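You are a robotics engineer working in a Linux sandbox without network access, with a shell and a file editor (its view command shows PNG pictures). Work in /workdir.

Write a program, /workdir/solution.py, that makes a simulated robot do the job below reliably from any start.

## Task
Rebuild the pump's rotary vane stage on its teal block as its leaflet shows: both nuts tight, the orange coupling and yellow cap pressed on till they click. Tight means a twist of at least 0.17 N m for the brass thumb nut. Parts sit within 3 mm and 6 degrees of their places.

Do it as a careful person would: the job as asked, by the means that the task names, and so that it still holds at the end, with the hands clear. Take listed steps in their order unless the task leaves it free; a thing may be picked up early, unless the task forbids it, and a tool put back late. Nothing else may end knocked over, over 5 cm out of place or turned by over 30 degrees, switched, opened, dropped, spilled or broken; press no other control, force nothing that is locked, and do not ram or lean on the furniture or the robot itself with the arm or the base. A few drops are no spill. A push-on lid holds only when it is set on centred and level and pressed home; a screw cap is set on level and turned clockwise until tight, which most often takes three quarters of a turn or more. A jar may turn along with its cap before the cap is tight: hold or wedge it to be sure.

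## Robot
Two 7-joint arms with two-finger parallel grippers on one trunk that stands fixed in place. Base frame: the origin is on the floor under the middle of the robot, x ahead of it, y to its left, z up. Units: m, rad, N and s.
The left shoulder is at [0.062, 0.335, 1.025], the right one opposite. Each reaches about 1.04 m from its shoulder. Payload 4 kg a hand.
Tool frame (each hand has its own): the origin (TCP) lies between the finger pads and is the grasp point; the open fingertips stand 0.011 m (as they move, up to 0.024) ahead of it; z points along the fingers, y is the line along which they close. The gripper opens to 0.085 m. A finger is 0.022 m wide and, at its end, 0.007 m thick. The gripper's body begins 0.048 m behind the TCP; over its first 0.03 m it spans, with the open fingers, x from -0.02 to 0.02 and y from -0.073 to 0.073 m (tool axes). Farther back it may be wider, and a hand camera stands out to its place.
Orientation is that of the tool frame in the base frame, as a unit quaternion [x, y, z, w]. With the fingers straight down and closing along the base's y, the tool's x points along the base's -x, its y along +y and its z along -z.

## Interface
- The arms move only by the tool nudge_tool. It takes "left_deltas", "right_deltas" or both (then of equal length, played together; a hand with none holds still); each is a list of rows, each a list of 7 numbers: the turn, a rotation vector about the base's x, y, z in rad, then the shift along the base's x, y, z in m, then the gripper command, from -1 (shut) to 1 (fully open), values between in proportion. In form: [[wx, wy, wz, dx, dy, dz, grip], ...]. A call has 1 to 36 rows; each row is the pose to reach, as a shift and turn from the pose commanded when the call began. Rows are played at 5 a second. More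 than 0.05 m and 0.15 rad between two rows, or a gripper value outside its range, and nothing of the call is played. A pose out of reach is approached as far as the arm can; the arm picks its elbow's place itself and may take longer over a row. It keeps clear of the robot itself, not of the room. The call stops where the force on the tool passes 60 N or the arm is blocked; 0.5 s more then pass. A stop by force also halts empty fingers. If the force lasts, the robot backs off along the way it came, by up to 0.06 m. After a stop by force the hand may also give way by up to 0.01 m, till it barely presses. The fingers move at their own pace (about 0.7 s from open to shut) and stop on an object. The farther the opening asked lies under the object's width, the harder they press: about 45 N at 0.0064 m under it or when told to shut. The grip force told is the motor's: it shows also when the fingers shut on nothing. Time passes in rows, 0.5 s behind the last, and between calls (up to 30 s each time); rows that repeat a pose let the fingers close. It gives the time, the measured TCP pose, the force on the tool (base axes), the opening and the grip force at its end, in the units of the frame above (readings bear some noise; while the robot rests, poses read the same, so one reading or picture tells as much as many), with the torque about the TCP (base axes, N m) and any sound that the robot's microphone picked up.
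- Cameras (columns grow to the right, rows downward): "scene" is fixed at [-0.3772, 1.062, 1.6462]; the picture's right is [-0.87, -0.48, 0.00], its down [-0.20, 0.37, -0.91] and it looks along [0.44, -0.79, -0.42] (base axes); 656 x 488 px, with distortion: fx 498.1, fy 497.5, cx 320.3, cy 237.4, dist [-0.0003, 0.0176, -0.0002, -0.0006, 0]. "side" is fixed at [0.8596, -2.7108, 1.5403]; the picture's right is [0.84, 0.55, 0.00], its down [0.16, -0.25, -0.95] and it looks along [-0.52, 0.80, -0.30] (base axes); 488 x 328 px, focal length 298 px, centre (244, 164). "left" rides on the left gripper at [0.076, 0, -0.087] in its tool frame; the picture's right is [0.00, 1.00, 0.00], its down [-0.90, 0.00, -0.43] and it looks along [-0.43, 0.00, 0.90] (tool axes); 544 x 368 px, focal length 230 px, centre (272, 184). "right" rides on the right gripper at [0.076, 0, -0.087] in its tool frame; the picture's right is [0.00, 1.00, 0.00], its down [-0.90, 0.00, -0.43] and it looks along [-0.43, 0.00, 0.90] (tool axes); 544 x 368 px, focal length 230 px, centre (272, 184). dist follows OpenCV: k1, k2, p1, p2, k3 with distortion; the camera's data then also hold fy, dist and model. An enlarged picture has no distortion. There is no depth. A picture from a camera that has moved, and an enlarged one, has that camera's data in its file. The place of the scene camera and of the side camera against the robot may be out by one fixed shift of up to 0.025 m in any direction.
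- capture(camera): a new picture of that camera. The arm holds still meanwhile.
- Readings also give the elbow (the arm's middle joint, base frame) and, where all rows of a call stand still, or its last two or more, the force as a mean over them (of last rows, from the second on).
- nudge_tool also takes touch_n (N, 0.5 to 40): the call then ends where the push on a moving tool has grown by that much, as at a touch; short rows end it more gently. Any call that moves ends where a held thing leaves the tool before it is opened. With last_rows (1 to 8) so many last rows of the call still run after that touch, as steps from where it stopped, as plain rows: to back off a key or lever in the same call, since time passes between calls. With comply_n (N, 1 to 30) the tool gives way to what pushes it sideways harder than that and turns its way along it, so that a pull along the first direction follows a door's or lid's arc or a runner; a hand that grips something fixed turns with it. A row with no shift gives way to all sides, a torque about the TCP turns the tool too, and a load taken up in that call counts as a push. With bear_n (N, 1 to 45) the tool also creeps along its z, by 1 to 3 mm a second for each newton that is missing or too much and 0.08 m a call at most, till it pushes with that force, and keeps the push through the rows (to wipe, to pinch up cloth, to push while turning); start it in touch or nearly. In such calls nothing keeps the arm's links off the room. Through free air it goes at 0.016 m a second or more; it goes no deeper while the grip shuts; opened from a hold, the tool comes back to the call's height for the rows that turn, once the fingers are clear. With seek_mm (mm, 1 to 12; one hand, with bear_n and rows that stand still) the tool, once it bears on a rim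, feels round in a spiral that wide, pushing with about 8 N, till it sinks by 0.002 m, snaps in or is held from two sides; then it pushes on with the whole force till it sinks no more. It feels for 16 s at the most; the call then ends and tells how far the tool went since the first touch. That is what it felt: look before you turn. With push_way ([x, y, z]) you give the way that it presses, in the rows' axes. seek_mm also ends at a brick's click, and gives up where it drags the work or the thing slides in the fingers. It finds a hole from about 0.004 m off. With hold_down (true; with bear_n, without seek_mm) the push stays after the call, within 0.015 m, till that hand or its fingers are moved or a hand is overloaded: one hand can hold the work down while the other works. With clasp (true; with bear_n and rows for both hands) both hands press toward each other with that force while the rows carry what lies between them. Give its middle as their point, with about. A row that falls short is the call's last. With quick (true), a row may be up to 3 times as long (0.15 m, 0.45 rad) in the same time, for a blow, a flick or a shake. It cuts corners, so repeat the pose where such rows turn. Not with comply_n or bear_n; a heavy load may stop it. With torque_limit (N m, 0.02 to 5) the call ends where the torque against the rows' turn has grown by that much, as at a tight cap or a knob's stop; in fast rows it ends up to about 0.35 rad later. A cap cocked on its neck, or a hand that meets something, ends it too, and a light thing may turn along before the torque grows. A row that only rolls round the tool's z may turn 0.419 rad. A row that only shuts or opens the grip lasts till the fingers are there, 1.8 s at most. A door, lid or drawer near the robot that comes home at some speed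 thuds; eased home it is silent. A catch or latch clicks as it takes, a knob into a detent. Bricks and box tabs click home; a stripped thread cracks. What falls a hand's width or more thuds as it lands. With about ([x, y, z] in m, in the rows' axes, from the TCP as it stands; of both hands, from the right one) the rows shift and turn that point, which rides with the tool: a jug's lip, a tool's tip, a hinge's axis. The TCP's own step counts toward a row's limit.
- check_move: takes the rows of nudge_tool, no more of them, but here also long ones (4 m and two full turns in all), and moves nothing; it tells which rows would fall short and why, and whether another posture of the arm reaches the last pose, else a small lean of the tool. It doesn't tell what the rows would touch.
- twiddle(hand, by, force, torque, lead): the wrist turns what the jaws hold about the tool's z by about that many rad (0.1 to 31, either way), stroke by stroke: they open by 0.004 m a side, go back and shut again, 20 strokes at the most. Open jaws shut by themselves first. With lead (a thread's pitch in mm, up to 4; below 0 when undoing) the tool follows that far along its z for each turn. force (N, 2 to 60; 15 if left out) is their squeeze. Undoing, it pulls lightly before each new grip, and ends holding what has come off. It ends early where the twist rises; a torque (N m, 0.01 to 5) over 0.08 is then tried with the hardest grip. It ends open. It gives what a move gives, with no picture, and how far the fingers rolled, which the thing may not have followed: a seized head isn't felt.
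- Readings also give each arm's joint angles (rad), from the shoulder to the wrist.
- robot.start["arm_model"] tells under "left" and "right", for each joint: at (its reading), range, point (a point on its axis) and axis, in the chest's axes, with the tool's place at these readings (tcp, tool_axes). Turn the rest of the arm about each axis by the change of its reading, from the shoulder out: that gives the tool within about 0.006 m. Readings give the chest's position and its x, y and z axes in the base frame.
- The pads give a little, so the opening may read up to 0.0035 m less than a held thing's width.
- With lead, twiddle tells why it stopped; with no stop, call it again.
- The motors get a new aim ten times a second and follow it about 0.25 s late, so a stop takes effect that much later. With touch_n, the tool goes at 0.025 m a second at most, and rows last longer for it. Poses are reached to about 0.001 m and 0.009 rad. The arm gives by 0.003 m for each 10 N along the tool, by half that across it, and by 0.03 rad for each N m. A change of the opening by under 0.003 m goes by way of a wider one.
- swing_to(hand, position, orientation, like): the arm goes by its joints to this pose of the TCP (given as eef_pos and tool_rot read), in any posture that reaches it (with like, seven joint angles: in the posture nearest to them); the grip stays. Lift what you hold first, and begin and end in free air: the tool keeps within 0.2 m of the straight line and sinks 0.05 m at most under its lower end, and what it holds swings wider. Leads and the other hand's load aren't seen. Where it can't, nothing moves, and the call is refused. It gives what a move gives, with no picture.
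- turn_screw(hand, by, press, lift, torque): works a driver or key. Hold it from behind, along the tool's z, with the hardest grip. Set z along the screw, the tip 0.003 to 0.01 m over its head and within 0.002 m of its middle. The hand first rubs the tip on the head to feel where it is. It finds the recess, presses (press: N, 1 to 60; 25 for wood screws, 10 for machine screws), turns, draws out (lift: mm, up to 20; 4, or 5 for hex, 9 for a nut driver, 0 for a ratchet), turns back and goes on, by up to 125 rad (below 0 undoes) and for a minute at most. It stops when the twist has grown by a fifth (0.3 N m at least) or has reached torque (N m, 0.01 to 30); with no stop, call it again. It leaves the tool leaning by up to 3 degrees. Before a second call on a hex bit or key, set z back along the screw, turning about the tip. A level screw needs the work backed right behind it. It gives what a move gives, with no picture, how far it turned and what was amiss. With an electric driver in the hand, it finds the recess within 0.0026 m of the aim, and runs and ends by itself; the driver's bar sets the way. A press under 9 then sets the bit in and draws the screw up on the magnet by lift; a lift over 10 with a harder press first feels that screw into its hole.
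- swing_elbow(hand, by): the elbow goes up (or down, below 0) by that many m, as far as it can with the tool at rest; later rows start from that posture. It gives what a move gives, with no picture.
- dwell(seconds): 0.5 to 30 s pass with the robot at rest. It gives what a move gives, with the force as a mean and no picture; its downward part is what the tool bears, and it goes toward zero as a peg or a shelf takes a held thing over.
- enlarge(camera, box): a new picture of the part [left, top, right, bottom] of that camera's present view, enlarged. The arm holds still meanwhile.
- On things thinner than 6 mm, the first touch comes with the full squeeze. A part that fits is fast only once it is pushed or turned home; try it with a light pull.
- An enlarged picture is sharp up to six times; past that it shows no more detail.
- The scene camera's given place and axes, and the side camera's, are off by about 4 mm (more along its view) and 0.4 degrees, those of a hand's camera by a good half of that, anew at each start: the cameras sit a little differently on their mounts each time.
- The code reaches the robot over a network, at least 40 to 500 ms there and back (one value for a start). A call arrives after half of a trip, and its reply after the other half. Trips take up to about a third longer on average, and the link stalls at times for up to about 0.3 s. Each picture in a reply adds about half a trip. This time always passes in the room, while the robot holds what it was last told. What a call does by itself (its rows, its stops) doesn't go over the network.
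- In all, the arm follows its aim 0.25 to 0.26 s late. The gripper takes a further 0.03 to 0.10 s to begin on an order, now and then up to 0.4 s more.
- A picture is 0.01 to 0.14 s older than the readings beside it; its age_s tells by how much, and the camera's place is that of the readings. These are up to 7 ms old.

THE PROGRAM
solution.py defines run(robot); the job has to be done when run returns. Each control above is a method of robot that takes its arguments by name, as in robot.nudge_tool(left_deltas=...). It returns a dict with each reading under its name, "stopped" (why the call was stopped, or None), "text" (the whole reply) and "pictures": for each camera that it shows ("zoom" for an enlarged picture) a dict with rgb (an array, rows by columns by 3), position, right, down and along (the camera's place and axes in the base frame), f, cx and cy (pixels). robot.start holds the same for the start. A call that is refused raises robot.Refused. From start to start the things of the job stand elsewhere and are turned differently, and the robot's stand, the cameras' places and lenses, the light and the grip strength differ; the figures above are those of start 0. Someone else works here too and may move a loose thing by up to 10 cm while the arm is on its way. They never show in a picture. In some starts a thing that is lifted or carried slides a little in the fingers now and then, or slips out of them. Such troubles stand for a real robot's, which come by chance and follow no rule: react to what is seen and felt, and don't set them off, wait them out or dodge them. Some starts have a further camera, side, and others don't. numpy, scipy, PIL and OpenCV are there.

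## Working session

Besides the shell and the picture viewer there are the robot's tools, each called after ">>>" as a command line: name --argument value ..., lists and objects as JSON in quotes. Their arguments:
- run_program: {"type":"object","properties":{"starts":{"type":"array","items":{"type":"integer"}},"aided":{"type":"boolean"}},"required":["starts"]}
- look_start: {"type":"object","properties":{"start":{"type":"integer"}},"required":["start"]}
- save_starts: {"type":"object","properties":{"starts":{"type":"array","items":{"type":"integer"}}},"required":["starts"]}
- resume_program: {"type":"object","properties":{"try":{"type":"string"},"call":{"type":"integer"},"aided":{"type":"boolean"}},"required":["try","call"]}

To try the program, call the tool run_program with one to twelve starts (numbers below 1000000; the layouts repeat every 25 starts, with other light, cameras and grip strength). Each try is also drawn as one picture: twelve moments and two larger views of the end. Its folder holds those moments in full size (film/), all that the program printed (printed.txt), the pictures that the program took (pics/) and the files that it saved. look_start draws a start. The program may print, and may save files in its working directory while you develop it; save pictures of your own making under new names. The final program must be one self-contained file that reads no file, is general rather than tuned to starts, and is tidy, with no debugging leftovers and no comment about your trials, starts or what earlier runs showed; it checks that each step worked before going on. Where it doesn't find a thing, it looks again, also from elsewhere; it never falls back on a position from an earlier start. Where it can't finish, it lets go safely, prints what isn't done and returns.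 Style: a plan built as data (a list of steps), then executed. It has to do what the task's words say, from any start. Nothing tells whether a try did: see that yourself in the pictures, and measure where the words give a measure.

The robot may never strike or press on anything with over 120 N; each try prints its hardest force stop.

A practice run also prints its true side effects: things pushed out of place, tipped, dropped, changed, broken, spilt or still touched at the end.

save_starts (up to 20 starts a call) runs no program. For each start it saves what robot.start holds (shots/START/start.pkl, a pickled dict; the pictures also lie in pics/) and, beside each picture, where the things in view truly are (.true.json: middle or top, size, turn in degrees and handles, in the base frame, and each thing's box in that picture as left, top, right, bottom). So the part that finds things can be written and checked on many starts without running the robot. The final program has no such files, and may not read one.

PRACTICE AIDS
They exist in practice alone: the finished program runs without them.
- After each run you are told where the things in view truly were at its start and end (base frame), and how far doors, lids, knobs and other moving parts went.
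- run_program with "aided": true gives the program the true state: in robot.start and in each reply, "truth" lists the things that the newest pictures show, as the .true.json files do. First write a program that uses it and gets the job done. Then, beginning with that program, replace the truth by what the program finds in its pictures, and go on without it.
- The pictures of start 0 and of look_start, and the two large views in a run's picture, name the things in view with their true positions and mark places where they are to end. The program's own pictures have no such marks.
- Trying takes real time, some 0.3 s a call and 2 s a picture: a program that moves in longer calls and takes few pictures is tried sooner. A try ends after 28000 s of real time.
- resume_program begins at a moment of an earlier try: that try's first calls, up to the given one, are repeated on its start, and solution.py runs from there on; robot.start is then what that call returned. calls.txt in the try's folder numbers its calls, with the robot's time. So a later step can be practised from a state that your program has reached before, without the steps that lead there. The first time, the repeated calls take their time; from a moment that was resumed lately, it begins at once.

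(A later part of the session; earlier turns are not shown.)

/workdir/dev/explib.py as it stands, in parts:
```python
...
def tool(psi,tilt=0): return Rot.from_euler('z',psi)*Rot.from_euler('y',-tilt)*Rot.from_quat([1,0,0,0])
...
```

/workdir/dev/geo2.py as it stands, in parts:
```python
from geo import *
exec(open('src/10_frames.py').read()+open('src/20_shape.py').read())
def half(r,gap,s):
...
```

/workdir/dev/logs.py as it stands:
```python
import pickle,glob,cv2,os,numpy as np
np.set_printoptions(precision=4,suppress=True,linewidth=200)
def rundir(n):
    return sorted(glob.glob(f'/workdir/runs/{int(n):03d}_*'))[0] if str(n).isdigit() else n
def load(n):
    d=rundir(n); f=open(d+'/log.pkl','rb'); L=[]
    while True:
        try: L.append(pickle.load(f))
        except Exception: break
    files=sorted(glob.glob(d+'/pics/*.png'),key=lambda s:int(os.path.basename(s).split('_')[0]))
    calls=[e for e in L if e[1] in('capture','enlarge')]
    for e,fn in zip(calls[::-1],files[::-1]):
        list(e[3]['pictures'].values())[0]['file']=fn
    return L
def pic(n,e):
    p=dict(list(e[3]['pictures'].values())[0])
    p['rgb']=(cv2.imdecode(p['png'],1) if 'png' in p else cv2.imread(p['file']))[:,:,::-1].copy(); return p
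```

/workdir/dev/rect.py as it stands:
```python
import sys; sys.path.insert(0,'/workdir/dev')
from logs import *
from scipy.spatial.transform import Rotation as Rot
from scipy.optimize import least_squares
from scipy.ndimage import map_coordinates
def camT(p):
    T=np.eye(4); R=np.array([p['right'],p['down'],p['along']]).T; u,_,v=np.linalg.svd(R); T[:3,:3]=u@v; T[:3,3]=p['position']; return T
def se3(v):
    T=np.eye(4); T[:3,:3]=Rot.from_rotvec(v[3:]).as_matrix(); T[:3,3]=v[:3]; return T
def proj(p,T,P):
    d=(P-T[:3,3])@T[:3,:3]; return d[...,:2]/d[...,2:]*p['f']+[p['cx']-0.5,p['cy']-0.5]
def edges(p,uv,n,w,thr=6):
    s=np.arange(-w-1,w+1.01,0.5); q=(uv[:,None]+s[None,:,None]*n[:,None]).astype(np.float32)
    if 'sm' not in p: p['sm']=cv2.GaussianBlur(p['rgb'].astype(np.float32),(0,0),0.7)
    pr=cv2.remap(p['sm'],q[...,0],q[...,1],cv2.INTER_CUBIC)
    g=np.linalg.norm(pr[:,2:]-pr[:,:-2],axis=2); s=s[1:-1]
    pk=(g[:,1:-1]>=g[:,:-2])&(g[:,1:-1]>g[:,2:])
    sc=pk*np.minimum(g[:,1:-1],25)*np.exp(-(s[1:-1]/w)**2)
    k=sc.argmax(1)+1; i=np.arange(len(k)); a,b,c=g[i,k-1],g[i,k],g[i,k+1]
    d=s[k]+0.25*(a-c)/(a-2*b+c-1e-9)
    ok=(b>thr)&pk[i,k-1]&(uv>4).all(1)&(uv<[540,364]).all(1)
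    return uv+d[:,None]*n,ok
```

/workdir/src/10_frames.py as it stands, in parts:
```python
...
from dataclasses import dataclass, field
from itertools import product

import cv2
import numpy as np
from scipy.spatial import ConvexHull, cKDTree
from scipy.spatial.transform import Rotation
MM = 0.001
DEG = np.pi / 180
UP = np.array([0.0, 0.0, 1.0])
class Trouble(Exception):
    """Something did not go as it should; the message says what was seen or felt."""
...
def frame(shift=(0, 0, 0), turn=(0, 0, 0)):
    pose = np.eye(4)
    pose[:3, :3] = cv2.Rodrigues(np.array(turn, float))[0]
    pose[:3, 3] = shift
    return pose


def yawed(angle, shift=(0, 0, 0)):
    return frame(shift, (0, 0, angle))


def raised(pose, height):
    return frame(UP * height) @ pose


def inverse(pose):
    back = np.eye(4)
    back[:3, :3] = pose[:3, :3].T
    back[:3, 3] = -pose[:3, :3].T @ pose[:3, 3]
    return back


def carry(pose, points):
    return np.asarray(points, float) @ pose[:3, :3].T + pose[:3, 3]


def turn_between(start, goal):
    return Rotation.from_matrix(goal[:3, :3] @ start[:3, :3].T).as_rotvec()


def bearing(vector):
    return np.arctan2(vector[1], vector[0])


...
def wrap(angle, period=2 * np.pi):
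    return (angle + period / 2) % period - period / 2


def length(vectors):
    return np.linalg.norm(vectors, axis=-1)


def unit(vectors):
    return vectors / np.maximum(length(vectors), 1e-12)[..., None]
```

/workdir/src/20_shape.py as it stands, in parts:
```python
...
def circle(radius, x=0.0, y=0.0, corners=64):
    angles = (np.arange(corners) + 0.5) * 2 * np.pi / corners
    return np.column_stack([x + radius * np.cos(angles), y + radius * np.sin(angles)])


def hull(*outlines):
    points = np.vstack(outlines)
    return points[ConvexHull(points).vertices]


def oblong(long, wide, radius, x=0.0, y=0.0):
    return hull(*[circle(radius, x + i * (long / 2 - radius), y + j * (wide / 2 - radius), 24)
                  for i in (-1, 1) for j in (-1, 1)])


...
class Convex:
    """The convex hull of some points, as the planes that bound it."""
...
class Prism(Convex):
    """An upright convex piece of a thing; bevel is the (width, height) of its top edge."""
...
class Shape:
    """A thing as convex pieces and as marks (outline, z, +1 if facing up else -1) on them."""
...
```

>>> run_program --starts '[5]'

```text
start 5: the program ran to its end; ended at 64 s after 62 calls; force stops 0; side effects: none; picture: runs/007_start5/film.png
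truly, at the start (base frame, m): pump block middle [0.539, -0.284, 0.775], turned -63.0 degrees; pump stator middle [0.516, -0.046, 0.754], turned -35.0 degrees; slotted rotor middle [0.613, -0.506, 0.782], turned -104.0 degrees; pump vane middle [0.517, -0.483, 0.771], turned -104.0 degrees; pump vane middle [0.562, -0.494, 0.771], turned -104.0 degrees; stator cover middle [0.334, -0.405, 0.75], turned -19.0 degrees; inlet strainer middle [0.338, -0.251, 0.752], turned -41.0 degrees; exhaust poppet middle [0.469, -0.471, 0.757], turned -104.0 degrees; brass thumb nut middle [0.423, -0.124, 0.748], turned 95.0 degrees; brass thumb nut middle [0.405, -0.05, 0.748], turned -110.0 degrees; drive coupling middle [0.279, -0.212, 0.75], turned -64.0 degrees; exhaust cap middle [0.407, -0.25, 0.755], turned 144.0 degrees; funnel cup middle [0.45, -0.585, 0.774], turned -90.0 degrees; rotor stand middle [0.541, -0.488, 0.753], turned -104.0 degrees; rotary vane stage leaflet middle [0.801, -0.271, 0.873], turned -87.0 degrees; side-arm flask middle [0.542, -0.653, 0.792], turned 60.0 degrees
truly, at the end (base frame, m): pump block middle [0.539, -0.284, 0.775], turned -63.0 degrees; pump stator middle [0.516, -0.046, 0.754], turned -35.0 degrees; slotted rotor middle [0.613, -0.506, 0.782], turned -104.0 degrees; pump vane middle [0.517, -0.483, 0.771], turned -104.0 degrees; pump vane middle [0.562, -0.494, 0.771], turned -104.0 degrees; stator cover middle [0.334, -0.405, 0.75], turned -19.0 degrees; inlet strainer middle [0.338, -0.251, 0.752], turned -41.0 degrees; brass thumb nut middle [0.423, -0.124, 0.748], turned 95.0 degrees; brass thumb nut middle [0.405, -0.05, 0.748], turned -110.0 degrees; drive coupling middle [0.279, -0.212, 0.75], turned -64.0 degrees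; exhaust cap middle [0.407, -0.25, 0.755], turned 144.0 degrees; rotary vane stage leaflet middle [0.801, -0.271, 0.873], turned -87.0 degrees; rotor stand middle [0.541, -0.488, 0.753], turned -104.0 degrees; funnel cup middle [0.45, -0.585, 0.774], turned -90.0 degrees
] [0. 0. 0.] 1.4 [-0.4, 0.0, 1.4] None
M [  0.   0. -60.   0.   0.   0.] -> [ -0.8  -1.  -36.8] [0. 0. 0.] 3.4 [0.0, -0.6, 1.1] stopped in row 14 (right hand): the force on the tool changed by as much as was asked; the commanded pose now lies on the row's line, as far along as the tool got
t: 54.5
left_eef_pos: [0.3508, 0.5496, 1.0502]
left_tool_rot: [0.94, 0.342, -0.002, 0.002]
left_contact_force: [-0.2, -0.6, -0.6]
left_torque: [-0.02, -0.01, 0.03]
left_width: 0.0853
left_gripper_force: 0.0
left_joint angles: [-0.101, 0.159, 0.651, 1.7, -0.099, 1.321, 0.073]
left_elbow: [0.1306, 0.3436, 1.4404]
right_eef_pos: [0.6587, -0.1999, 0.7636]
right_tool_rot: [0.995, 0.097, 0.001, -0.001]
right_contact_force: [0.0, -0.6, 1.1]
right_torque: [-0.02, 0.03, 0.02]
right_width: 0.0
right_gripper_force: 25.0
right_joint angles: [0.206, 1.0, -0.012, 1.176, 0.012, 0.965, -0.024]
right_elbow: [0.4078, -0.2612, 1.2521]
right joints allow a turn about the tool's z of: [3.491, -3.665]
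chest position: [0.0001, -0.0, 1.0247]
chest axes: [[1.0, 0.0, 0.0], [0.0, 1.0, 0.0], [0.0, 0.0, 1.0]]
stopped in row 14 (right hand): the force on the tool changed by as much as was asked; the commanded pose now lies on the row's line, as far along as the tool got
M [0. 0. 0. 0. 0. 0.] -> [0.1 0.1 0. ] [0. 0. 0.] 1.1 [0.1, -1.1, 0.4] None
M [0.  0.  0.7 0.  0.  0. ] -> [ 0.2 -0.1  1.4] [0. 0. 0.] 1.2 [-0.4, -0.2, -0.2] None
M [0.  0.  0.7 0.  0.  0. ] -> [-0.1  0.1 -0.1] [0. 0. 0.] 1.3 [-0.4, 0.6, 0.0] None
M [0.  0.  0.7 0.  0.  0. ] -> [ 0.2 -0.1  0.9] [0. 0. 0.] 1.2 [0.3, -0.5, 0.6] None
M [0.  0.  0.7 0.  0.  0. ] -> [-0.1  0.  -0.1] [0. 0. 0.] 1.5 [-0.8, 0.2, 0.2] None
M [  0.   0. -10.   0.   0.   0.] -> [-0.1  0.  -1.8] [0. 0. 0.] 1.6 [0.2, 0.0, 0.3] stopped in row 5 (right hand): the force on the tool changed by as much as was asked; the commanded pose now lies on the row's line, as far along as the tool got
[0.6589, -0.1999, 0.7639]
M [ 0.  0. 60.  0.  0.  0.] -> [-0.3 -1.3 58.9] [0. 0. 0.] 1.4 [-0.7, 0.6, 0.3] None
{'stopped': None, 'text': 'right hand would fall short: row 2 (row 2: joint 4 at its end (1 is at the shoulder); short by 0.131 m and 0.0 rad; no clear posture reaches the last pose from here)', 'right hand would fall short': 'row 2 (row 2: joint 4 at its end (1 is at the shoulder); short by 0.131 m and 0.0 rad; no clear posture reaches the last pose from here)', 'pictures': {}}
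{'stopped': None, 'text': 'every row is in reach', 'every row is in reach': '', 'pictures': {}}
```

```bash
cd /workdir; grep -v "^left_\|^go\|^chest" runs/007_start5/printed.txt | head -56 | cut -c1-200
```

```text
W 0.085 0.0853 0.1 13.9
W 0.058 0.0585 0.1 15.4
W 0.04 0.0403 0.0 16.6
W 0.024 0.0247 0.2 17.8
W 0.01 0.0103 0.1 19.5
W 0.0 0.0 25.1 20.7
M [0. 0. 0. 0. 0. 0.] -> [0. 0. 0.] [0. 0. 0.] 1.0 [-0.2, -0.8, 0.2] None
M [0. 0. 0. 0. 0. 0.] -> [0. 0. 0.] [0. 0. 0.] 1.0 [0.6, -0.6, -0.3] None
M [0.3 0.  0.  0.  0.  0. ] -> [ 1.2  0.1 -0.1] [-0.  2.  0.] 0.9 [0.3, 0.5, 0.0] None
M [0.3 0.  0.  0.  0.  0. ] -> [0. 0. 0.] [ 0. -2. -0.] 0.8 [-0.4, 0.6, -0.3] None
M [0.3 0.  0.  0.  0.  0. ] -> [0. 0. 0.] [0. 0. 0.] 0.8 [0.4, -0.1, 0.7] None
M [1. 0. 0. 0. 0. 0.] -> [1.  0.3 0. ] [-0.  2.  0.] 0.9 [0.3, -0.1, -1.3] None
M [-0.5  0.   0.   0.   0.   0. ] -> [0. 0. 0.] [ 0. -2. -0.] 0.8 [-0.2, -0.2, 0.3] None
M [-0.5  0.   0.   0.   0.   0. ] -> [-0.7  0.1  0.2] [0. 0. 0.] 0.8 [-0.2, 0.5, 0.5] None
M [-1.  0.  0.  0.  0.  0.] -> [-0.9 -0.2 -0.2] [0. 0. 0.] 0.9 [1.1, 0.5, -0.7] None
M [-1.  0.  0.  0.  0.  0.] -> [-1.  -0.4  0. ] [0. 0. 0.] 0.8 [1.0, -0.1, 0.4] None
M [0.  0.5 0.  0.  0.  0. ] -> [-0.3  1.1  0.3] [0. 0. 0.] 0.9 [-0.2, -0.2, -0.2] None
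M [0.  0.5 0.  0.  0.  0. ] -> [ 0.  -0.1 -0.1] [0. 0. 0.] 0.8 [0.2, -0.3, -0.1] None
M [0. 1. 0. 0. 0. 0.] -> [-0.3  2.4 -1. ] [0. 0. 0.] 0.8 [-0.1, -0.9, 0.0] None
M [0. 1. 0. 0. 0. 0.] -> [0.7 1.2 0.8] [0. 0. 0.] 0.9 [-0.4, -0.2, -0.5] None
M [ 0.  -0.5  0.   0.   0.   0. ] -> [ 0.4 -1.4 -0.1] [-0.  2.  0.] 0.8 [0.5, 0.4, -0.1] None
M [ 0.  -0.5  0.   0.   0.   0. ] -> [-1.3  0.   0.2] [ 0. -2. -0.] 0.8 [-0.5, 0.1, 0.4] None
M [ 0. -1.  0.  0.  0.  0.] -> [ 0.4 -1.1  0. ] [0. 0. 0.] 0.9 [0.5, -0.2, -0.5] None
M [ 0. -1.  0.  0.  0.  0.] -> [ 0.1 -1.   0.2] [0. 0. 0.] 0.8 [1.0, 0.2, -0.3] None
M [  0.   0. -10.   0.   0.   0.] -> [  0.   0. -10.] [0. 0. 0.] 0.8 [-0.4, 0.4, 0.1] None
M [  0.   0. -10.   0.   0.   0.] -> [  0.5  -1.3 -10.9] [-0.  2.  0.] 0.9 [-0.5, 0.7, 0.7] None
M [  0.   0. -10.   0.   0.   0.] -> [-1.1  1.5 -9.3] [0. 0. 0.] 0.8 [-0.1, 0.4, -0.2] None
M [  0.   0. -10.   0.   0.   0.] -> [ 0.6 -1.1 -9.5] [ 0. -2. -0.] 0.9 [0.6, 0.0, 0.1] None
M [ 0.  0. 10.  0.  0.  0.] -> [-0.5  0.   9.7] [0. 0. 0.] 0.8 [0.9, -0.5, -0.9] None
M [ 0.  0. 10.  0.  0.  0.] -> [ 0.4  0.4 10.4] [ 0. -4. -0.] 1.0 [-0.6, -0.7, 0.8] None
M [  0.   0. -10.   0.   0.   0.] -> [  0.2   1.  -10.4] [-0.  2.  0.] 0.8 [0.1, 0.5, 0.1] None
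M [  0.   0. -10.   0.   0.   0.] -> [ -0.1  -1.2 -10.2] [0. 0. 0.] 0.9 [-0.2, 0.5, 0.9] None
M [ 0.  0.  0.  0.  0. 10.] -> [-0.1  0.   0.3] [-0. -0.  8.] 0.8 [0.0, 0.3, 0.3] None
M [ 0.  0.  0.  0.  0. 10.] -> [0.1 0.  0. ] [-0. -0.  8.] 0.9 [-0.1, -0.3, 0.4] None
M [  0.   0.   0.   0.   0. -10.] -> [-0.3  0.9 -0.1] [ 0.  0. -8.] 0.9 [0.0, 0.6, -0.1] None
M [  0.   0.   0.   0.   0. -10.] -> [0. 0. 0.] [ 0.  0. -8.] 0.8 [0.0, -0.4, 0.0] None
M [ 0.  0.  0.  0. 10.  0.] -> [ 0.4 -1.   0. ] [-1. 10.  0.] 0.8 [0.1, 0.2, -0.1] None
M [ 0.  0.  0.  0. 10.  0.] -> [-0.3  0.1 -0.7] [-3.  8.  0.] 0.8 [-0.1, 0.6, 1.2] None
M [  0.   0.   0.   0. -10.   0.] -> [-0.2  0.9  0.1] [  3. -10.  -0.] 0.9 [-0.5, -1.0, -0.5] None
M [  0.   0.   0.   0. -10.   0.] -> [-0.2 -0.1  0. ] [ 1. -8. -0.] 0.8 [0.3, 0.4, -0.5] None
M [  0.   0. -80.   0.   0.   0.] -> [  1.5   0.3 -79.2] [0. 0. 0.] 1.4 [-0.4, 0.0, 1.4] None
M [  0.   0. -60.   0.   0.   0.] -> [ -0.8  -1.  -36.8] [0. 0. 0.] 3.4 [0.0, -0.6, 1.1] stopped in row 14 (right hand): the force on the tool changed by as much as was asked; the commanded pose now l
t: 54.5
right_eef_pos: [0.6587, -0.1999, 0.7636]
right_tool_rot: [0.995, 0.097, 0.001, -0.001]
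right_contact_force: [0.0, -0.6, 1.1]
right_torque: [-0.02, 0.03, 0.02]
right_width: 0.0
right_gripper_force: 25.0
right_joint angles: [0.206, 1.0, -0.012, 1.176, 0.012, 0.965, -0.024]
right_elbow: [0.4078, -0.2612, 1.2521]
right joints allow a turn about the tool's z of: [3.491, -3.665]
stopped in row 14 (right hand): the force on the tool changed by as much as was asked; the commanded pose now lies on the row's line, as far along as the tool got
M [0. 0. 0. 0. 0. 0.] -> [0.1 0.1 0. ] [0. 0. 0.] 1.1 [0.1, -1.1, 0.4] None
M [0.  0.  0.7 0.  0.  0. ] -> [ 0.2 -0.1  1.4] [0. 0. 0.] 1.2 [-0.4, -0.2, -0.2] None
M [0.  0.  0.7 0.  0.  0. ] -> [-0.1  0.1 -0.1] [0. 0. 0.] 1.3 [-0.4, 0.6, 0.0] None
```

```bash
cd /workdir; cat > dev/fing.py <<'E'
from rect import *
L=load(7); X=se3(np.load('dev/cal5.npy')[:6]/1000)
N=np.eye(4); a=np.radians(25.5); N[:3,:3]=np.array([[0,1,0],[-np.cos(a),0,-np.sin(a)],[-np.sin(a),0,np.cos(a)]]).T; N[:3,3]=[0.076,0,-0.087]
ims=[]
for e,w in zip([e for e in L if e[1]=='capture'],(85,58.5,40.3,24.7,10.3,0)):
    p=pic(7,e); im=cv2.resize((255*(p['rgb']/255.)**0.5).astype(np.uint8),None,fx=1.5,fy=1.5)
    tip=np.sqrt(57.15**2-(w/2-5.3)**2)-43.4+10.6
    B=[]
    for s in (1,):
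        B.append([[x,s*(w/2+y),tip-z] for x in(-11,11) for y,z in((0,0),(7.5,0),(0,38),(7.5,38))])
        B.append([[x,s*(w/2+y),tip-z] for x in(-8,8) for y,z in((7,2),(15,20),(7,38),(22,42))])
        B.append([[x,s*y,z] for x in(-19.5,19.5) for y,z in((w/2+1,tip-42),(w/2+14,tip-38),(w/2+32,tip-52),(6,-84),(70,-82))])
        B.append([[x,y,z] for x in(-37,37) for y in(-37,37) for z in(-60,-80)])
    for b in B:
        uv=(proj(p,N@X,np.array(b)/1000)+.5)*1.5-.5
        cv2.polylines(im,[cv2.convexHull(np.clip(uv,-5000,5000).astype(np.int32))],True,(0,255,0),1)
    ims.append(im[250:])
cv2.imwrite('dev/m.png',np.vstack([np.hstack(ims[i:i+2]) for i in range(0,6,2)])[:,:,::-1])
E
python3 dev/fing.py
```

```text
(no output)
```

View /workdir/dev/m.png

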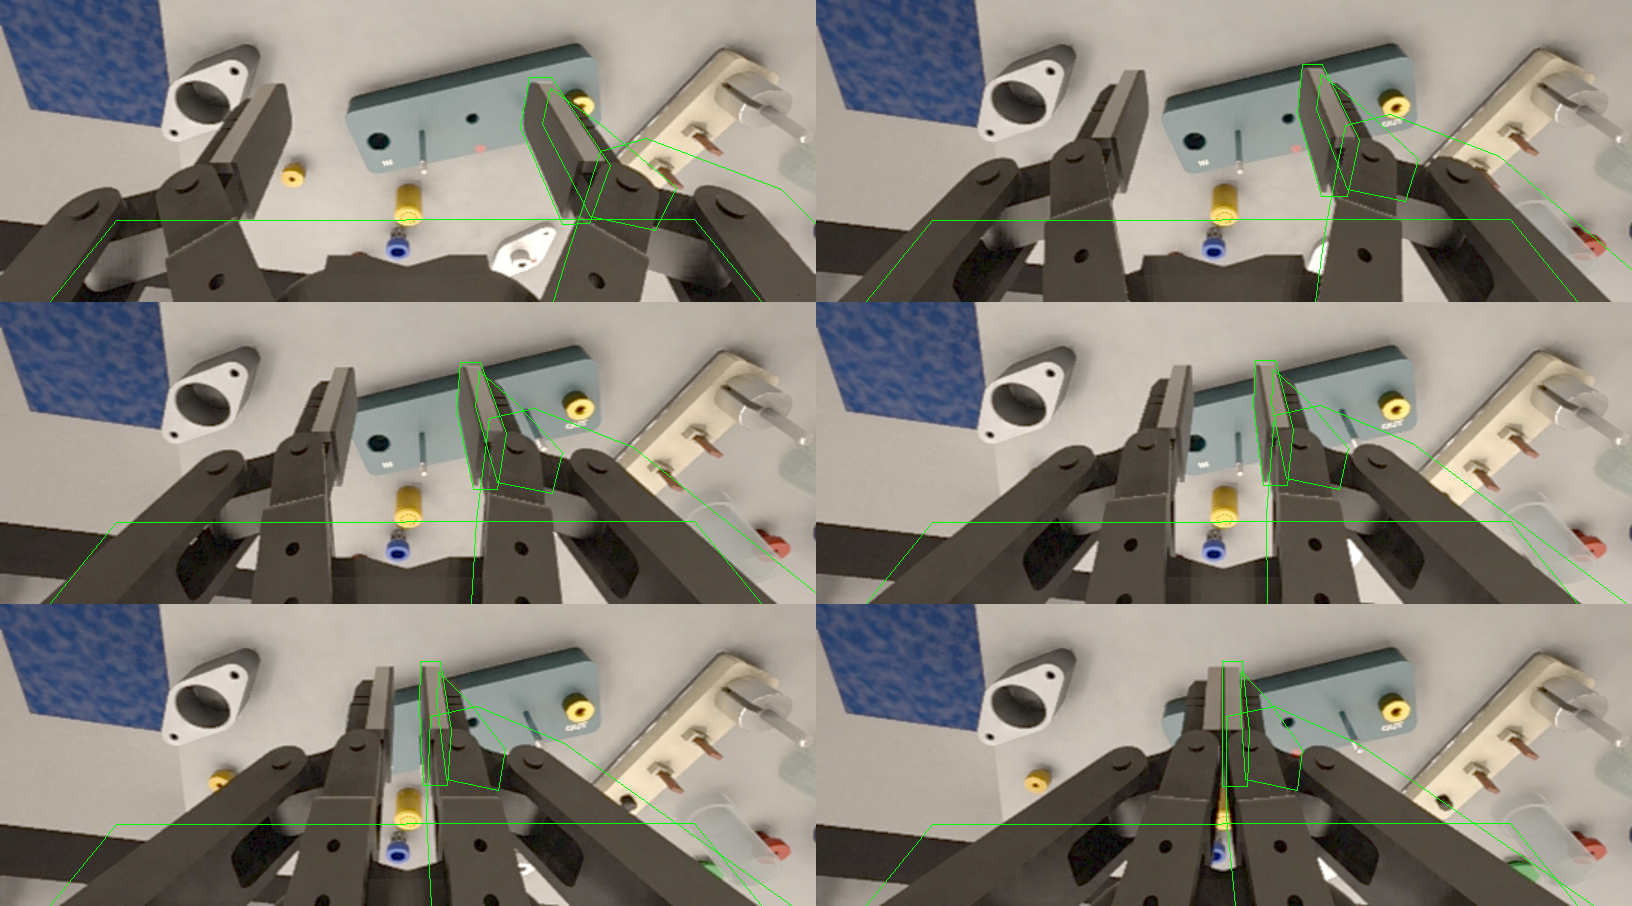

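```bash
cd /workdir; python3 - <<'E'
s=open('src/10_frames.py').read()
s=s.replace("from itertools import product\n","from functools import lru_cache\nfrom itertools import product\n").replace("from scipy.spatial import ConvexHull","from scipy.optimize import least_squares\nfrom scipy.spatial import ConvexHull")
open('src/10_frames.py','w').write(s)
E
cat > src/25_parts.py <<'E'

# ---------------------------------------------------------------------------- the kit (in mm)

STUD, PORT, SHAFT = 48.0, 90.0, 2.6     # studs and ports along the block, the shaft across it
FLANGE = hull(circle(29), circle(11, STUD), circle(11, -STUD))
ARC = np.linspace(np.arcsin(3 / 19.85), np.pi - np.arcsin(3 / 19.85), 28)
CHEEK = 19.85 * np.column_stack([np.cos(ARC), np.sin(ARC)])


def through(outline, foot, top):
    return [(outline, foot, -1), (outline, top, 1)]


@dataclass(eq=False)
class Kind:
    name: str
    shape: Shape
    period: float           # the turn after which it looks the same again; 0 if it is round
    colour: str = ""
    width: float = 0.0      # mm across the place where it is gripped
    floor: float = 0.0      # mm above its foot down to which the fingers may reach
    sided: bool = False     # the fingers must close along its own y
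    aside: float = 0.0      # mm along its own x by which the fingers stand off its middle


BLOCK = Kind("block", Shape(
    [Prism(oblong(224, 80, 10.6), 0, 24), Prism(circle(11, PORT), 24, 36.5, (0.5, 0.5))]
    + [Prism(circle(3, x), 24, 69, (1, 1.5)) for x in (-STUD, STUD)],
    [(circle(6.6, 0, SHAFT), 24, 1), (circle(11.8, -PORT), 24, 1),
     (circle(4.25, 0, -34.8), 24.2, 1), (circle(5.2, PORT), 36.5, 1)], 1.5), 2 * np.pi, "teal")
STAND = Kind("stand", Shape(
    [Prism(oblong(52, 200, 6.3), 0, 17.8)]
    + [Prism(oblong(19.6, 11.5, 0.5, 0, y), 17.8, 26) for y in (-25, 22)], (), 1.5), 2 * np.pi, "beige")
STATOR = Kind("stator", Shape(
    [Prism(FLANGE, 0, 27.9)],
    through(circle(24.2), 0, 27.9) + through(circle(4.45, STUD), 0, 27.9)
    + through(circle(4.45, -STUD), 0, 27.9)), np.pi, width=58, floor=6, sided=True)
ROTOR = Kind("rotor", Shape(
    [Prism(CHEEK, 12.3, 39.1), Prism(-CHEEK, 12.3, 39.1), Prism(oblong(12.3, 7, 0.2), 12.3, 38.9),
     Prism(circle(5), 39, 72, (1.6, 1.6)), Prism(circle(5), 1, 12.3), Prism(circle(4), 0, 1)]),
    np.pi, width=10, floor=46)
VANE = Kind("vane", Shape([Prism(oblong(13.1, 5, 0.6), 0, 27.1, (0.5, 0.5))], (), 0.5),
            np.pi, "brown", width=5, floor=15.5, sided=True, aside=4.5)
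COVER = Kind("cover", Shape(
    [Prism(FLANGE, 0, 7.8), Prism(circle(12.05, 0, SHAFT), 7.8, 19.9, (0.5, 0.5))],
    through(circle(5.55, 0, SHAFT), 0, 19.9) + through(circle(3.6, STUD), 0, 7.8)
    + through(circle(3.6, -STUD), 0, 7.8) + [(circle(4.05, 0, -19.9), 8, 1)]),
    2 * np.pi, width=24, floor=9.8)
NUT = Kind("nut", Shape(
    [Prism(circle(12), 5.3, 16, (0.5, 0.5)), Prism(circle(7), 0, 5.3)], through(circle(3.87), 0, 16)),
    0, "brass", width=24, floor=4)
COUPLING = Kind("coupling", Shape([Prism(circle(13), 0, 20.1, (1.4, 1.3))], [(circle(6), 0, -1)]),
                0, "orange", width=26, floor=4)
STRAINER = Kind("strainer", Shape(
    [Prism(circle(14), 16.4, 25, (0.5, 0.5)), Prism(circle(10), 0, 16.4)], [(circle(9.5), 25, 1)]),
    0, "blue", width=28, floor=17.5)
POPPET = Kind("poppet", Shape(
    [Prism(circle(7.45), 10.8, 20.9, (1.9, 1.8)), Prism(circle(3), 0, 10.8)], (), 0.6),
    0, "black", width=15, floor=12.3)
CAP = Kind("cap", Shape([Prism(circle(14.95), 0, 30.1, (2, 2))], [(circle(12), 0, -1)]),
           0, "yellow", width=30, floor=10)


@dataclass(eq=False)
class Thing:
    kind: Kind
    pose: np.ndarray = None
    fitted: bool = False

    @property
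    def middle(self):
        return carry(self.pose, self.kind.shape.middle)

    def hides(self, points, eye, margin=-0.08 * MM):
        back = inverse(self.pose)
        return self.kind.shape.hides(carry(back, points), carry(back, eye), margin)


# ---------------------------------------------------------------------------- the hand

CAMERA = frame((0.076, 0, -0.087), (0, -25.5 * DEG, 0)) @ yawed(90 * DEG)
WIDEST = 0.085


def fingertip(width):
    """How far the fingertips stand ahead of the TCP at this opening."""
    return np.sqrt(0.05715 ** 2 - (width / 2 - 0.0053) ** 2) - 0.0328


@lru_cache(maxsize=None)
def hand_pieces(width_mm):
    """The fingers, their links, the body and the camera as convex pieces in the tool frame."""
    half, tip = width_mm / 2, fingertip(width_mm * MM) / MM
    sections = [
        (11, [(half, tip), (half + 7.5, tip), (half, tip - 38), (half + 7.5, tip - 38)]),
        (8, [(half + 7, tip - 2), (half + 14, tip - 14), (half + 7, tip - 40), (half + 20, tip - 40)]),
        (19.5, [(half + 1, tip - 42), (half + 14, tip - 39), (half + 32, tip - 53), (6, -84), (70, -82)])]
    pieces = [[(x, side * y, z) for x in (-depth, depth) for y, z in outline]
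              for depth, outline in sections for side in (-1, 1)]
    pieces.append([(x, y, z) for x, y in circle(40, corners=8) for z in (-68, -300)])
    pieces.append(list(product((40, 95), (-25, 25), (-90, -125))))
    return [Convex(np.array(corners) * MM) for corners in pieces]

E
cat > src/30_vision.py <<'E'

# ---------------------------------------------------------------------------- seeing

class View:
    """One picture of a hand camera."""

    def __init__(self, picture, arm):
        self.arm, self.width = arm, arm.width
        self.rgb = cv2.GaussianBlur(np.asarray(picture["rgb"], np.float32), (0, 0), 0.7)
        self.size = np.array(self.rgb.shape[1::-1])
        self.f, self.centre = picture["f"], np.array([picture["cx"], picture["cy"]]) - 0.5
        told = frame(picture["position"])
        axes = np.column_stack([picture[axis] for axis in ("right", "down", "along")])
        told[:3, :3] = Rotation.from_matrix(axes).as_matrix()
        self.tool = told @ inverse(CAMERA)
        self.grains = {}

    @property
    def camera(self):
        return self.tool @ self.arm.mount

    @property
    def eye(self):
        return self.camera[:3, 3]

    def project(self, points, camera=None):
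        seen = carry(inverse(self.camera if camera is None else camera), points)
        return seen[..., :2] / np.maximum(seen[..., 2:], 0.01) * self.f + self.centre

    def onto(self, pixels, height):
        """Where the sight lines through these pixels meet the level plane at this height."""
        rays = np.insert((pixels - self.centre) / self.f, 2, 1.0, axis=-1) @ self.camera[:3, :3].T
        return self.eye + rays * (height - self.eye[2]) / np.minimum(rays[..., 2:], -0.05)

    def pixel_size(self, point):
        return length(point - self.eye) / self.f

    def sample(self, image, pixels, how=cv2.INTER_LINEAR):
        return cv2.remap(image, np.asarray(pixels, np.float32), None, how)

    def shows(self, points, others=()):
        """Which points lie in the picture and behind neither the hand nor another thing."""
        pixels = self.project(points)
        shown = ((pixels > 3) & (pixels < self.size - 4)).all(1)
        back = inverse(self.tool)
        for piece in hand_pieces(round(self.width / MM))[:-1]:
            shown &= ~piece.hides(carry(back, points), carry(back, self.eye), 0.5 * MM)
        for other in others:
            shown &= ~other.hides(points, self.eye, 0.3 * MM)
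        return shown

    def edges(self, things, others=()):
        """The edges of these things that show: points, their pixels and the normals there."""
        found = []
        for thing in things:
            points, along = thing.kind.shape.edges(carry(inverse(thing.pose), self.eye))
            points, along = carry(thing.pose, points), along @ thing.pose[:3, :3].T
            shown = self.shows(points, [t for t in (*things, *others) if t is not thing])
            found.append(np.hstack([points, along])[shown])
        points, along = np.hsplit(np.vstack(found), 2)
        pixels = self.project(points)
        return points, pixels, unit(self.project(points + 1e-4 * along) - pixels)[:, ::-1] * (1, -1)

    def grain(self, blur):
        """Per pixel the direction of the edge there, as the cosine and sine of twice its angle."""
        blur = max(0.5, round(2 * blur) / 2)
        if blur not in self.grains:
            across, down = (cv2.Scharr(self.rgb, -1, *order) / 32 for order in ((1, 0), (0, 1)))
            aa, dd, ad = (across ** 2).sum(2), (down ** 2).sum(2), (across * down).sum(2)
            faint = 16 + 4 * np.median(aa + dd)
            both = np.dstack([aa - dd, 2 * ad]) / (aa + dd + faint)[..., None]
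            self.grains[blur] = cv2.GaussianBlur(both.astype(np.float32), (0, 0), blur)
        return self.grains[blur]

    def agreement(self, points, normals, shifts, step):
        """For each shift, how well the picture's edges run along the shifted model edges."""
        few = slice(None, None, max(1, len(points) // 110))
        turn = self.camera[:3, :3]
        seen = ((points[few] - self.eye) @ turn).astype(np.float32) + (shifts @ turn).astype(np.float32)[:, None]
        pixels = seen[..., :2] / seen[..., 2:] * np.float32(self.f) + self.centre.astype(np.float32)
        grain = self.grain(0.45 * step / self.pixel_size(points.mean(0)))
        x, y = normals[few].T
        wanted = np.column_stack([x * x - y * y, 2 * x * y]).astype(np.float32).ravel()
        return self.sample(grain, pixels).reshape(len(shifts), -1) @ wanted / len(x)

    def nearest_edges(self, pixels, normals, reach):
        """For each pixel the offset along its normal to the nearest clear edge, and if there is one."""
        steps = np.arange(-reach - 1, reach + 1.01, 0.5)
        line = pixels[:, None] + steps[:, None] * normals[:, None]
        beside = (normals[:, ::-1] * (1, -1))[:, None]
        left, middle, right = (self.sample(self.rgb, line + k * beside, cv2.INTER_CUBIC) for k in (-1, 0, 1))
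        shade = (left + middle + right) / 3
        rise = length(shade[:, 2:] - shade[:, :-2])
        before, here, after = rise[:, :-2], rise[:, 1:-1], rise[:, 2:]
        steps, askew = steps[2:-2], length(right - left)[:, 2:-2] / 2
        crest = (here >= before) & (here > after) & (here > 3.5) & (askew < 0.5 * here)
        best = (crest * np.minimum(here, 20) * np.exp(-(steps / reach) ** 2)).argmax(1)
        pick = np.arange(len(best)), best
        bend = np.minimum(before[pick] - 2 * here[pick] + after[pick], -1e-6)
        return steps[best] + np.clip(0.25 * (before[pick] - after[pick]) / bend, -0.5, 0.5), crest[pick]

    def match(self, points, pixels, normals, reach):
        """Pairs the picture's edges near the model's with the model edge nearest to each."""
        offsets, found = self.nearest_edges(pixels, normals, reach)
        hits = (pixels + offsets[:, None] * normals)[found]
        near = np.column_stack([np.flatnonzero(found), cKDTree(pixels).query(hits, 4)[1]])
        gaps = abs(((hits[:, None] - pixels[near]) * normals[near]).sum(2))
        alike = abs((normals[near] * normals[found][:, None]).sum(2)) > 0.95
        own = near[np.arange(len(near)), np.where(alike, gaps, np.inf).argmin(1)]
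        return points[own], hits, normals[own]


@dataclass
class Fit:
    """The motion that takes things from where they were thought to be to where they show."""
    motion: np.ndarray
    quality: float = 0.0        # the share of their visible edges that the pictures bear out


def moved(things, motion):
    return [Thing(thing.kind, motion @ thing.pose) for thing in things]


def about(point, shift=(0, 0, 0), turn=(0, 0, 0)):
    return frame(point + shift, turn) @ frame(-point)


def search(things, view, others, reach, turns=((0, 0, 0),), axes=np.eye(3)[:2]):
    """The best of a grid of shifts along two axes and of some turns, as a motion."""
    pivot = things[0].middle
    step = max(reach / 14, 1.5 * view.pixel_size(pivot))
    line = np.arange(-np.ceil(reach / step), np.ceil(reach / step) + 1) * step
    shifts = np.array(list(product(line, line))) @ axes
    best = (-1.0, np.eye(4))
    for turn in turns:
        points, _, normals = view.edges(moved(things, about(pivot, turn=turn)), others)
        if len(points) >= 12:
            scores = view.agreement(points, normals, shifts, step) * (1 - 0.1 * length(shifts) / reach)
            if scores.max() > best[0]:
                best = scores.max(), about(pivot, shifts[scores.argmax()], turn)
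    return best[1]


def refine(things, views, others, motion, slack, axes=np.eye(3), reaches=(6, 4, 3, 2, 2)):
    """Fits things that move as one. slack is how far they may shift and turn along these axes."""
    pivot = things[0].middle
    basis = np.kron(np.eye(2), axes) * slack
    for reach in reaches:
        pairs = []
        for view in views:
            edges = view.edges(moved(things, motion), others)
            if len(edges[0]) >= 12:
                points, hits, normals = view.match(*edges, reach)
                pairs.append((view, carry(inverse(motion), points), hits, normals))
        if not pairs:
            return Fit(motion)
        for _ in range(3):
            middle = carry(motion, pivot)
            gone = np.linalg.pinv(basis) @ np.r_[middle - pivot, turn_between(np.eye(4), motion)]
            normal, pull = np.eye(6), -gone
            for view, points, hits, normals in pairs:
                points = carry(motion, points)
                seen = carry(inverse(view.camera), points)
                miss = ((hits - view.project(points)) * normals).sum(1)
                way = np.column_stack([normals, -(normals * seen[:, :2]).sum(1) / seen[:, 2]])
                way = way * view.f / seen[:, 2:] @ view.camera[:3, :3].T
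                slopes = np.hstack([way, np.cross(points - middle, way)]) @ basis
                weighted = slopes.T * 0.2 / (1 + (4 * miss / reach) ** 2)
                normal, pull = normal + weighted @ slopes, pull + weighted @ miss
            change = basis @ np.linalg.solve(normal, pull)
            motion = about(middle, change[:3], change[3:]) @ motion
    return Fit(motion, support(moved(things, motion), views[-1], others))


def support(things, view, others=()):
    """The share of the things' visible edges that have an edge of the picture on them."""
    _, pixels, normals = view.edges(things, others)
    if len(pixels) < 12:
        return 0.0
    return float(view.nearest_edges(pixels, normals, 1.5)[1].mean())


def on_table(kind, sink=0.3 * MM):
    """The slack of a thing that stands on something level."""
    return np.array([0.01, 0.01, sink, 0, 0, 0.2 if kind.period else 0])


def spins(span, step):
    count = int(np.ceil(span / step))
    return [(0, 0, angle) for angle in np.linspace(-span, span, 2 * count + 1)]


def solve_mount(views, poses, mount):
    """The camera's place on the hand and the block's pose, from views that each show the block."""
    pairs = []
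    for view, (things, others) in zip(views, poses):
        points, hits, normals = view.match(*view.edges(things, others), 2)
        pairs.append((view, carry(inverse(things[0].pose), points), hits, normals))
    first = poses[0][0][0].pose

    def unpack(x):
        return mount @ frame(x[:3] * MM, x[3:6] * MM), first @ yawed(x[9] * MM, x[6:9] * MM)

    def misses(x):
        place, block = unpack(x)
        return np.concatenate([((hits - view.project(carry(block, points), view.tool @ place)) * normals).sum(1)
                               for view, points, hits, normals in pairs] + [x[:6] / 4])

    result = least_squares(misses, np.zeros(10), loss="soft_l1", f_scale=0.4)
    return *unpack(result.x), np.median(abs(result.fun))

E
cat > src/40_arm.py <<'E'

# ---------------------------------------------------------------------------- moving

UPPER_ARM, FOREARM, WRIST_TO_TCP = 0.4208, 0.3144, 0.3095
LONGEST_SPAN, SHORTEST_SPAN, MOST_TWIST = 0.724, 0.28, 145 * DEG
FINGERS_DOWN = frame(turn=(np.pi, 0, 0))


def pointing(heading, lean=0.0):
    """Fingers down with the camera on the side of heading, the fingertips leant that way."""
    return yawed(heading) @ frame(turn=(0, -lean, 0)) @ FINGERS_DOWN


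def heading_of(pose):
    return bearing(pose[:3, 1]) + np.pi / 2


class Arm:
    """One arm with its gripper and camera.

    Poses are those that the camera's pictures tell; the arm's own readings are shifted to agree
    with them. The joints come to rest in small steps, so aim averages over nearby resting poses.
    """

    def __init__(self, robot, side):
        self.robot, self.side, self.reply = robot, side, robot.start
        self.sign = 1 if side == "left" else -1
        joints = robot.start["arm_model"][side]["point"]
        self.shoulder = np.array(robot.start["chest position"]) + (*joints[0][:2], joints[1][2])
        self.lens = robot.start["pictures"][side]
        self.mount, self.calibrated, self.parked = CAMERA, False, False
        self.bias, self.opening = np.zeros(3), WIDEST
        self.aim, self.rests = self.pose, 1

    def reading(self, name):
        return np.array(self.reply[f"{self.side}_{name}"], float)

    @property
    def pose(self):
        return frame(self.reading("eef_pos") + self.bias, Rotation.from_quat(self.reading("tool_rot")).as_rotvec())

    @property
    def width(self):
        return float(np.clip(self.reading("width"), 0, WIDEST))

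    @property
    def force(self):
        return self.reading("contact_force")

    # -- what it can reach

    def to_wrist(self, pose):
        return pose[:3, 3] - WRIST_TO_TCP * pose[:3, 2] - self.shoulder

    def twist(self, pose):
        """The hand's heading against the arm's; the last joint is in mid range at 0."""
        return wrap(heading_of(pose) - bearing(self.to_wrist(pose)))

    def strain(self, pose):
        """How awkward this pose is with the elbow up: about 0 when easy, infinite out of reach."""
        wrist = self.to_wrist(pose)
        span, twist = np.sqrt(wrist @ wrist), abs(self.twist(pose))
        if not (np.hypot(*wrist[:2]) > SHORTEST_SPAN and span < LONGEST_SPAN and twist < MOST_TWIST):
            return np.inf
        out = wrist / span
        along = (UPPER_ARM ** 2 - FOREARM ** 2 + span ** 2) / (2 * span)
        elbow = along * out + np.sqrt(UPPER_ARM ** 2 - along ** 2) * unit(UP - out[2] * out)
        forearm, level = (wrist - elbow) / FOREARM, unit(wrist * (1, 1, 0))
        under = forearm[2] * level - (forearm @ level) * UP
        if forearm @ pose[:3, 2] < np.cos(110 * DEG) or under @ pose[:3, 2] < 0.15:
            return np.inf
        return 0.3 * (twist / MOST_TWIST) ** 2 + (twist / MOST_TWIST) ** 8 + max(0, span - 0.69, 0.4 - span) * 15

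    # -- motions

    def call(self, control, **arguments):
        try:
            self.reply = getattr(self.robot, control)(**arguments)
        except self.robot.Refused as refusal:
            raise Trouble(f"the {self.side} arm refused {control}: {refusal}") from refusal
        return self.reply

    def play(self, poses, free=True, **options):
        """Runs through these poses in one call; tells whether it got to the end."""
        start, goal, grip = self.aim, poses[-1], 2 * self.opening / WIDEST - 1
        rows = [[*map(float, (*turn_between(start, pose), *(pose - start)[:3, 3], grip))] for pose in poses]
        reply = self.call("nudge_tool", **{f"{self.side}_deltas": rows}, **options)
        if "out of reach" in reply["text"]:
            self.rebase()
            raise Trouble(f"the {self.side} arm fell short of a pose")
        way = (goal - start)[:3, 3]
        if reply["stopped"] and "row's line" in reply["text"] and length(way) > 0:
            self.aim = frame(unit(way) * (unit(way) @ (self.pose - goal)[:3, 3])) @ goal
        elif reply["stopped"] or "bear_n" in options or "comply_n" in options:
            self.rebase()
        else:
            self.aim = goal
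            if free:
                far = length(way) > 0.06 or length(turn_between(start, goal)) > 0.15
                self.rests = 1 if far else min(self.rests + 1, 5)
                self.aim = about(goal[:3, 3], (self.pose - goal)[:3, 3] / self.rests,
                                 turn_between(goal, self.pose) / min(self.rests, 2)) @ goal
        return not reply["stopped"]

    def rebase(self):
        self.aim, self.rests = self.pose, 1

    def line(self, goal, stride):
        """Poses straight from the present aim to goal, at most stride apart."""
        start = self.aim
        way, turn = (goal - start)[:3, 3], turn_between(start, goal)
        count = int(np.clip(np.ceil(max(length(way) / stride, length(turn) / 0.08)), 1, 36))
        return [about(start[:3, 3], way * k / count, turn * k / count) @ start for k in range(1, count + 1)]

    def shift(self, goal, stride=0.015, free=True):
        if not self.play(self.line(goal, stride), free):
            raise Trouble(f"the {self.side} hand was stopped: {self.reply['stopped']}")

    def feel(self, goal, force, stride=0.002):
        """Goes straight toward goal till the push grows by force; tells whether it got there."""
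        return self.play(self.line(goal, stride), False, touch_n=force)

    def swing(self, start, goal, twist):
        """Close poses from start to goal that turn the way the last joint allows and stay in reach."""
        sweep = wrap(bearing(self.to_wrist(goal)) - bearing(self.to_wrist(start))) + self.twist(goal) - twist
        lean = turn_between(start, yawed(-sweep) @ goal)
        poses = []
        for share in np.linspace(0, 1, 241)[1:]:
            pose = yawed(sweep * share) @ frame(turn=lean * share) @ start
            pose[:3, 3] = start[:3, 3] + share * (goal - start)[:3, 3]
            wrist = self.to_wrist(pose)
            out = length(wrist[:2])
            most = np.sqrt(max((LONGEST_SPAN + 0.003) ** 2 - wrist[2] ** 2, 0.1))
            pose[:2, 3] += wrist[:2] * (np.clip(out, SHORTEST_SPAN - 0.02, most) / out - 1)
            poses.append(pose)
        return poses

    def travel(self, goal, height, stride=0.04):
        """Goes up to at least this height of the TCP, across, and down to goal."""
        start = self.aim
        joint = -self.sign * self.reading("joint angles")[6]
        twist = joint + wrap(self.twist(start) - joint)
        over = [raised(pose, max(0, height - pose[2, 3])) for pose in (start, goal)]
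        legs = [self.swing(start, over[0], self.twist(start)), self.swing(*over, twist),
                self.swing(over[1], goal, self.twist(goal))]
        rows = [start]
        for leg in legs:
            gaps = [max(length((b - a)[:3, 3]) / stride, np.linalg.norm((b - a)[:3, :3]) / 0.19)
                    for a, b in zip([rows[-1]] + leg, leg)]
            way = np.cumsum(gaps)
            if way[-1] > 0.02:
                pace = np.cumsum([0.4] + [1] * int(way[-1] + 0.1) + [0.4, 0.15])
                rows += [leg[min(k, len(leg) - 1)] for k in np.searchsorted(way, pace / pace[-1] * way[-1])]
        rows = rows[1:-1] + [goal]
        for first in range(0, len(rows), 22):
            if not self.play(rows[first:first + 22], first + 22 >= len(rows)):
                raise Trouble(f"the {self.side} hand was stopped: {self.reply['stopped']}")
            self.rests = 0 if first + 22 < len(rows) else self.rests
        self.parked = False

    def grip(self, opening):
        self.opening = float(np.clip(opening, 0, WIDEST))
        self.play([self.aim], False)

    # -- pictures

    def view(self, points=None):
        """A picture, enlarged to hold these points if any are given."""
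        if points is None:
            picture = self.robot.capture(camera=self.side)["pictures"][self.side]
        else:
            seen = carry(inverse(self.pose @ self.mount), points)
            size = np.array(self.lens["rgb"].shape[1::-1])
            pixels = seen[:, :2] / np.maximum(seen[:, 2:], 0.01) * self.lens["f"] + size / 2
            low, high = np.clip(pixels.min(0), 0, size), np.clip(pixels.max(0), 0, size)
            half = size / 2 * np.clip(((high - low) / size).max(), 0.2, 1)
            middle = np.clip((low + high) / 2, half, size - half)
            box = [int(round(edge)) for edge in (*(middle - half), *(middle + half))]
            picture = self.robot.enlarge(camera=self.side, box=box)["pictures"]["zoom"]
        view = View(picture, self)
        self.bias = view.tool[:3, 3] - self.reading("eef_pos")
        return view

    def vantage(self, point, distance, twist=0.0, sight=0.0, lean=0.0):
        """A pose that has point this far from the camera, sight off the tool's axis toward the
        fingers. The hand leans outward by lean, or by as much more as it needs to get there."""
        away = bearing(point - self.shoulder)
        for more in np.r_[0:50:5, -5:-30:-5] * DEG:
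            pose = yawed(away) @ frame(turn=(0, -lean - more, 0)) @ pointing(twist)
            ahead = CAMERA[:3, 3] + distance * np.array([-np.sin(sight), 0, np.cos(sight)])
            pose[:3, 3] = point - pose[:3, :3] @ ahead
            if self.strain(pose) < 1.5:
                return pose
        return None

E
```

```text
(no output)
```

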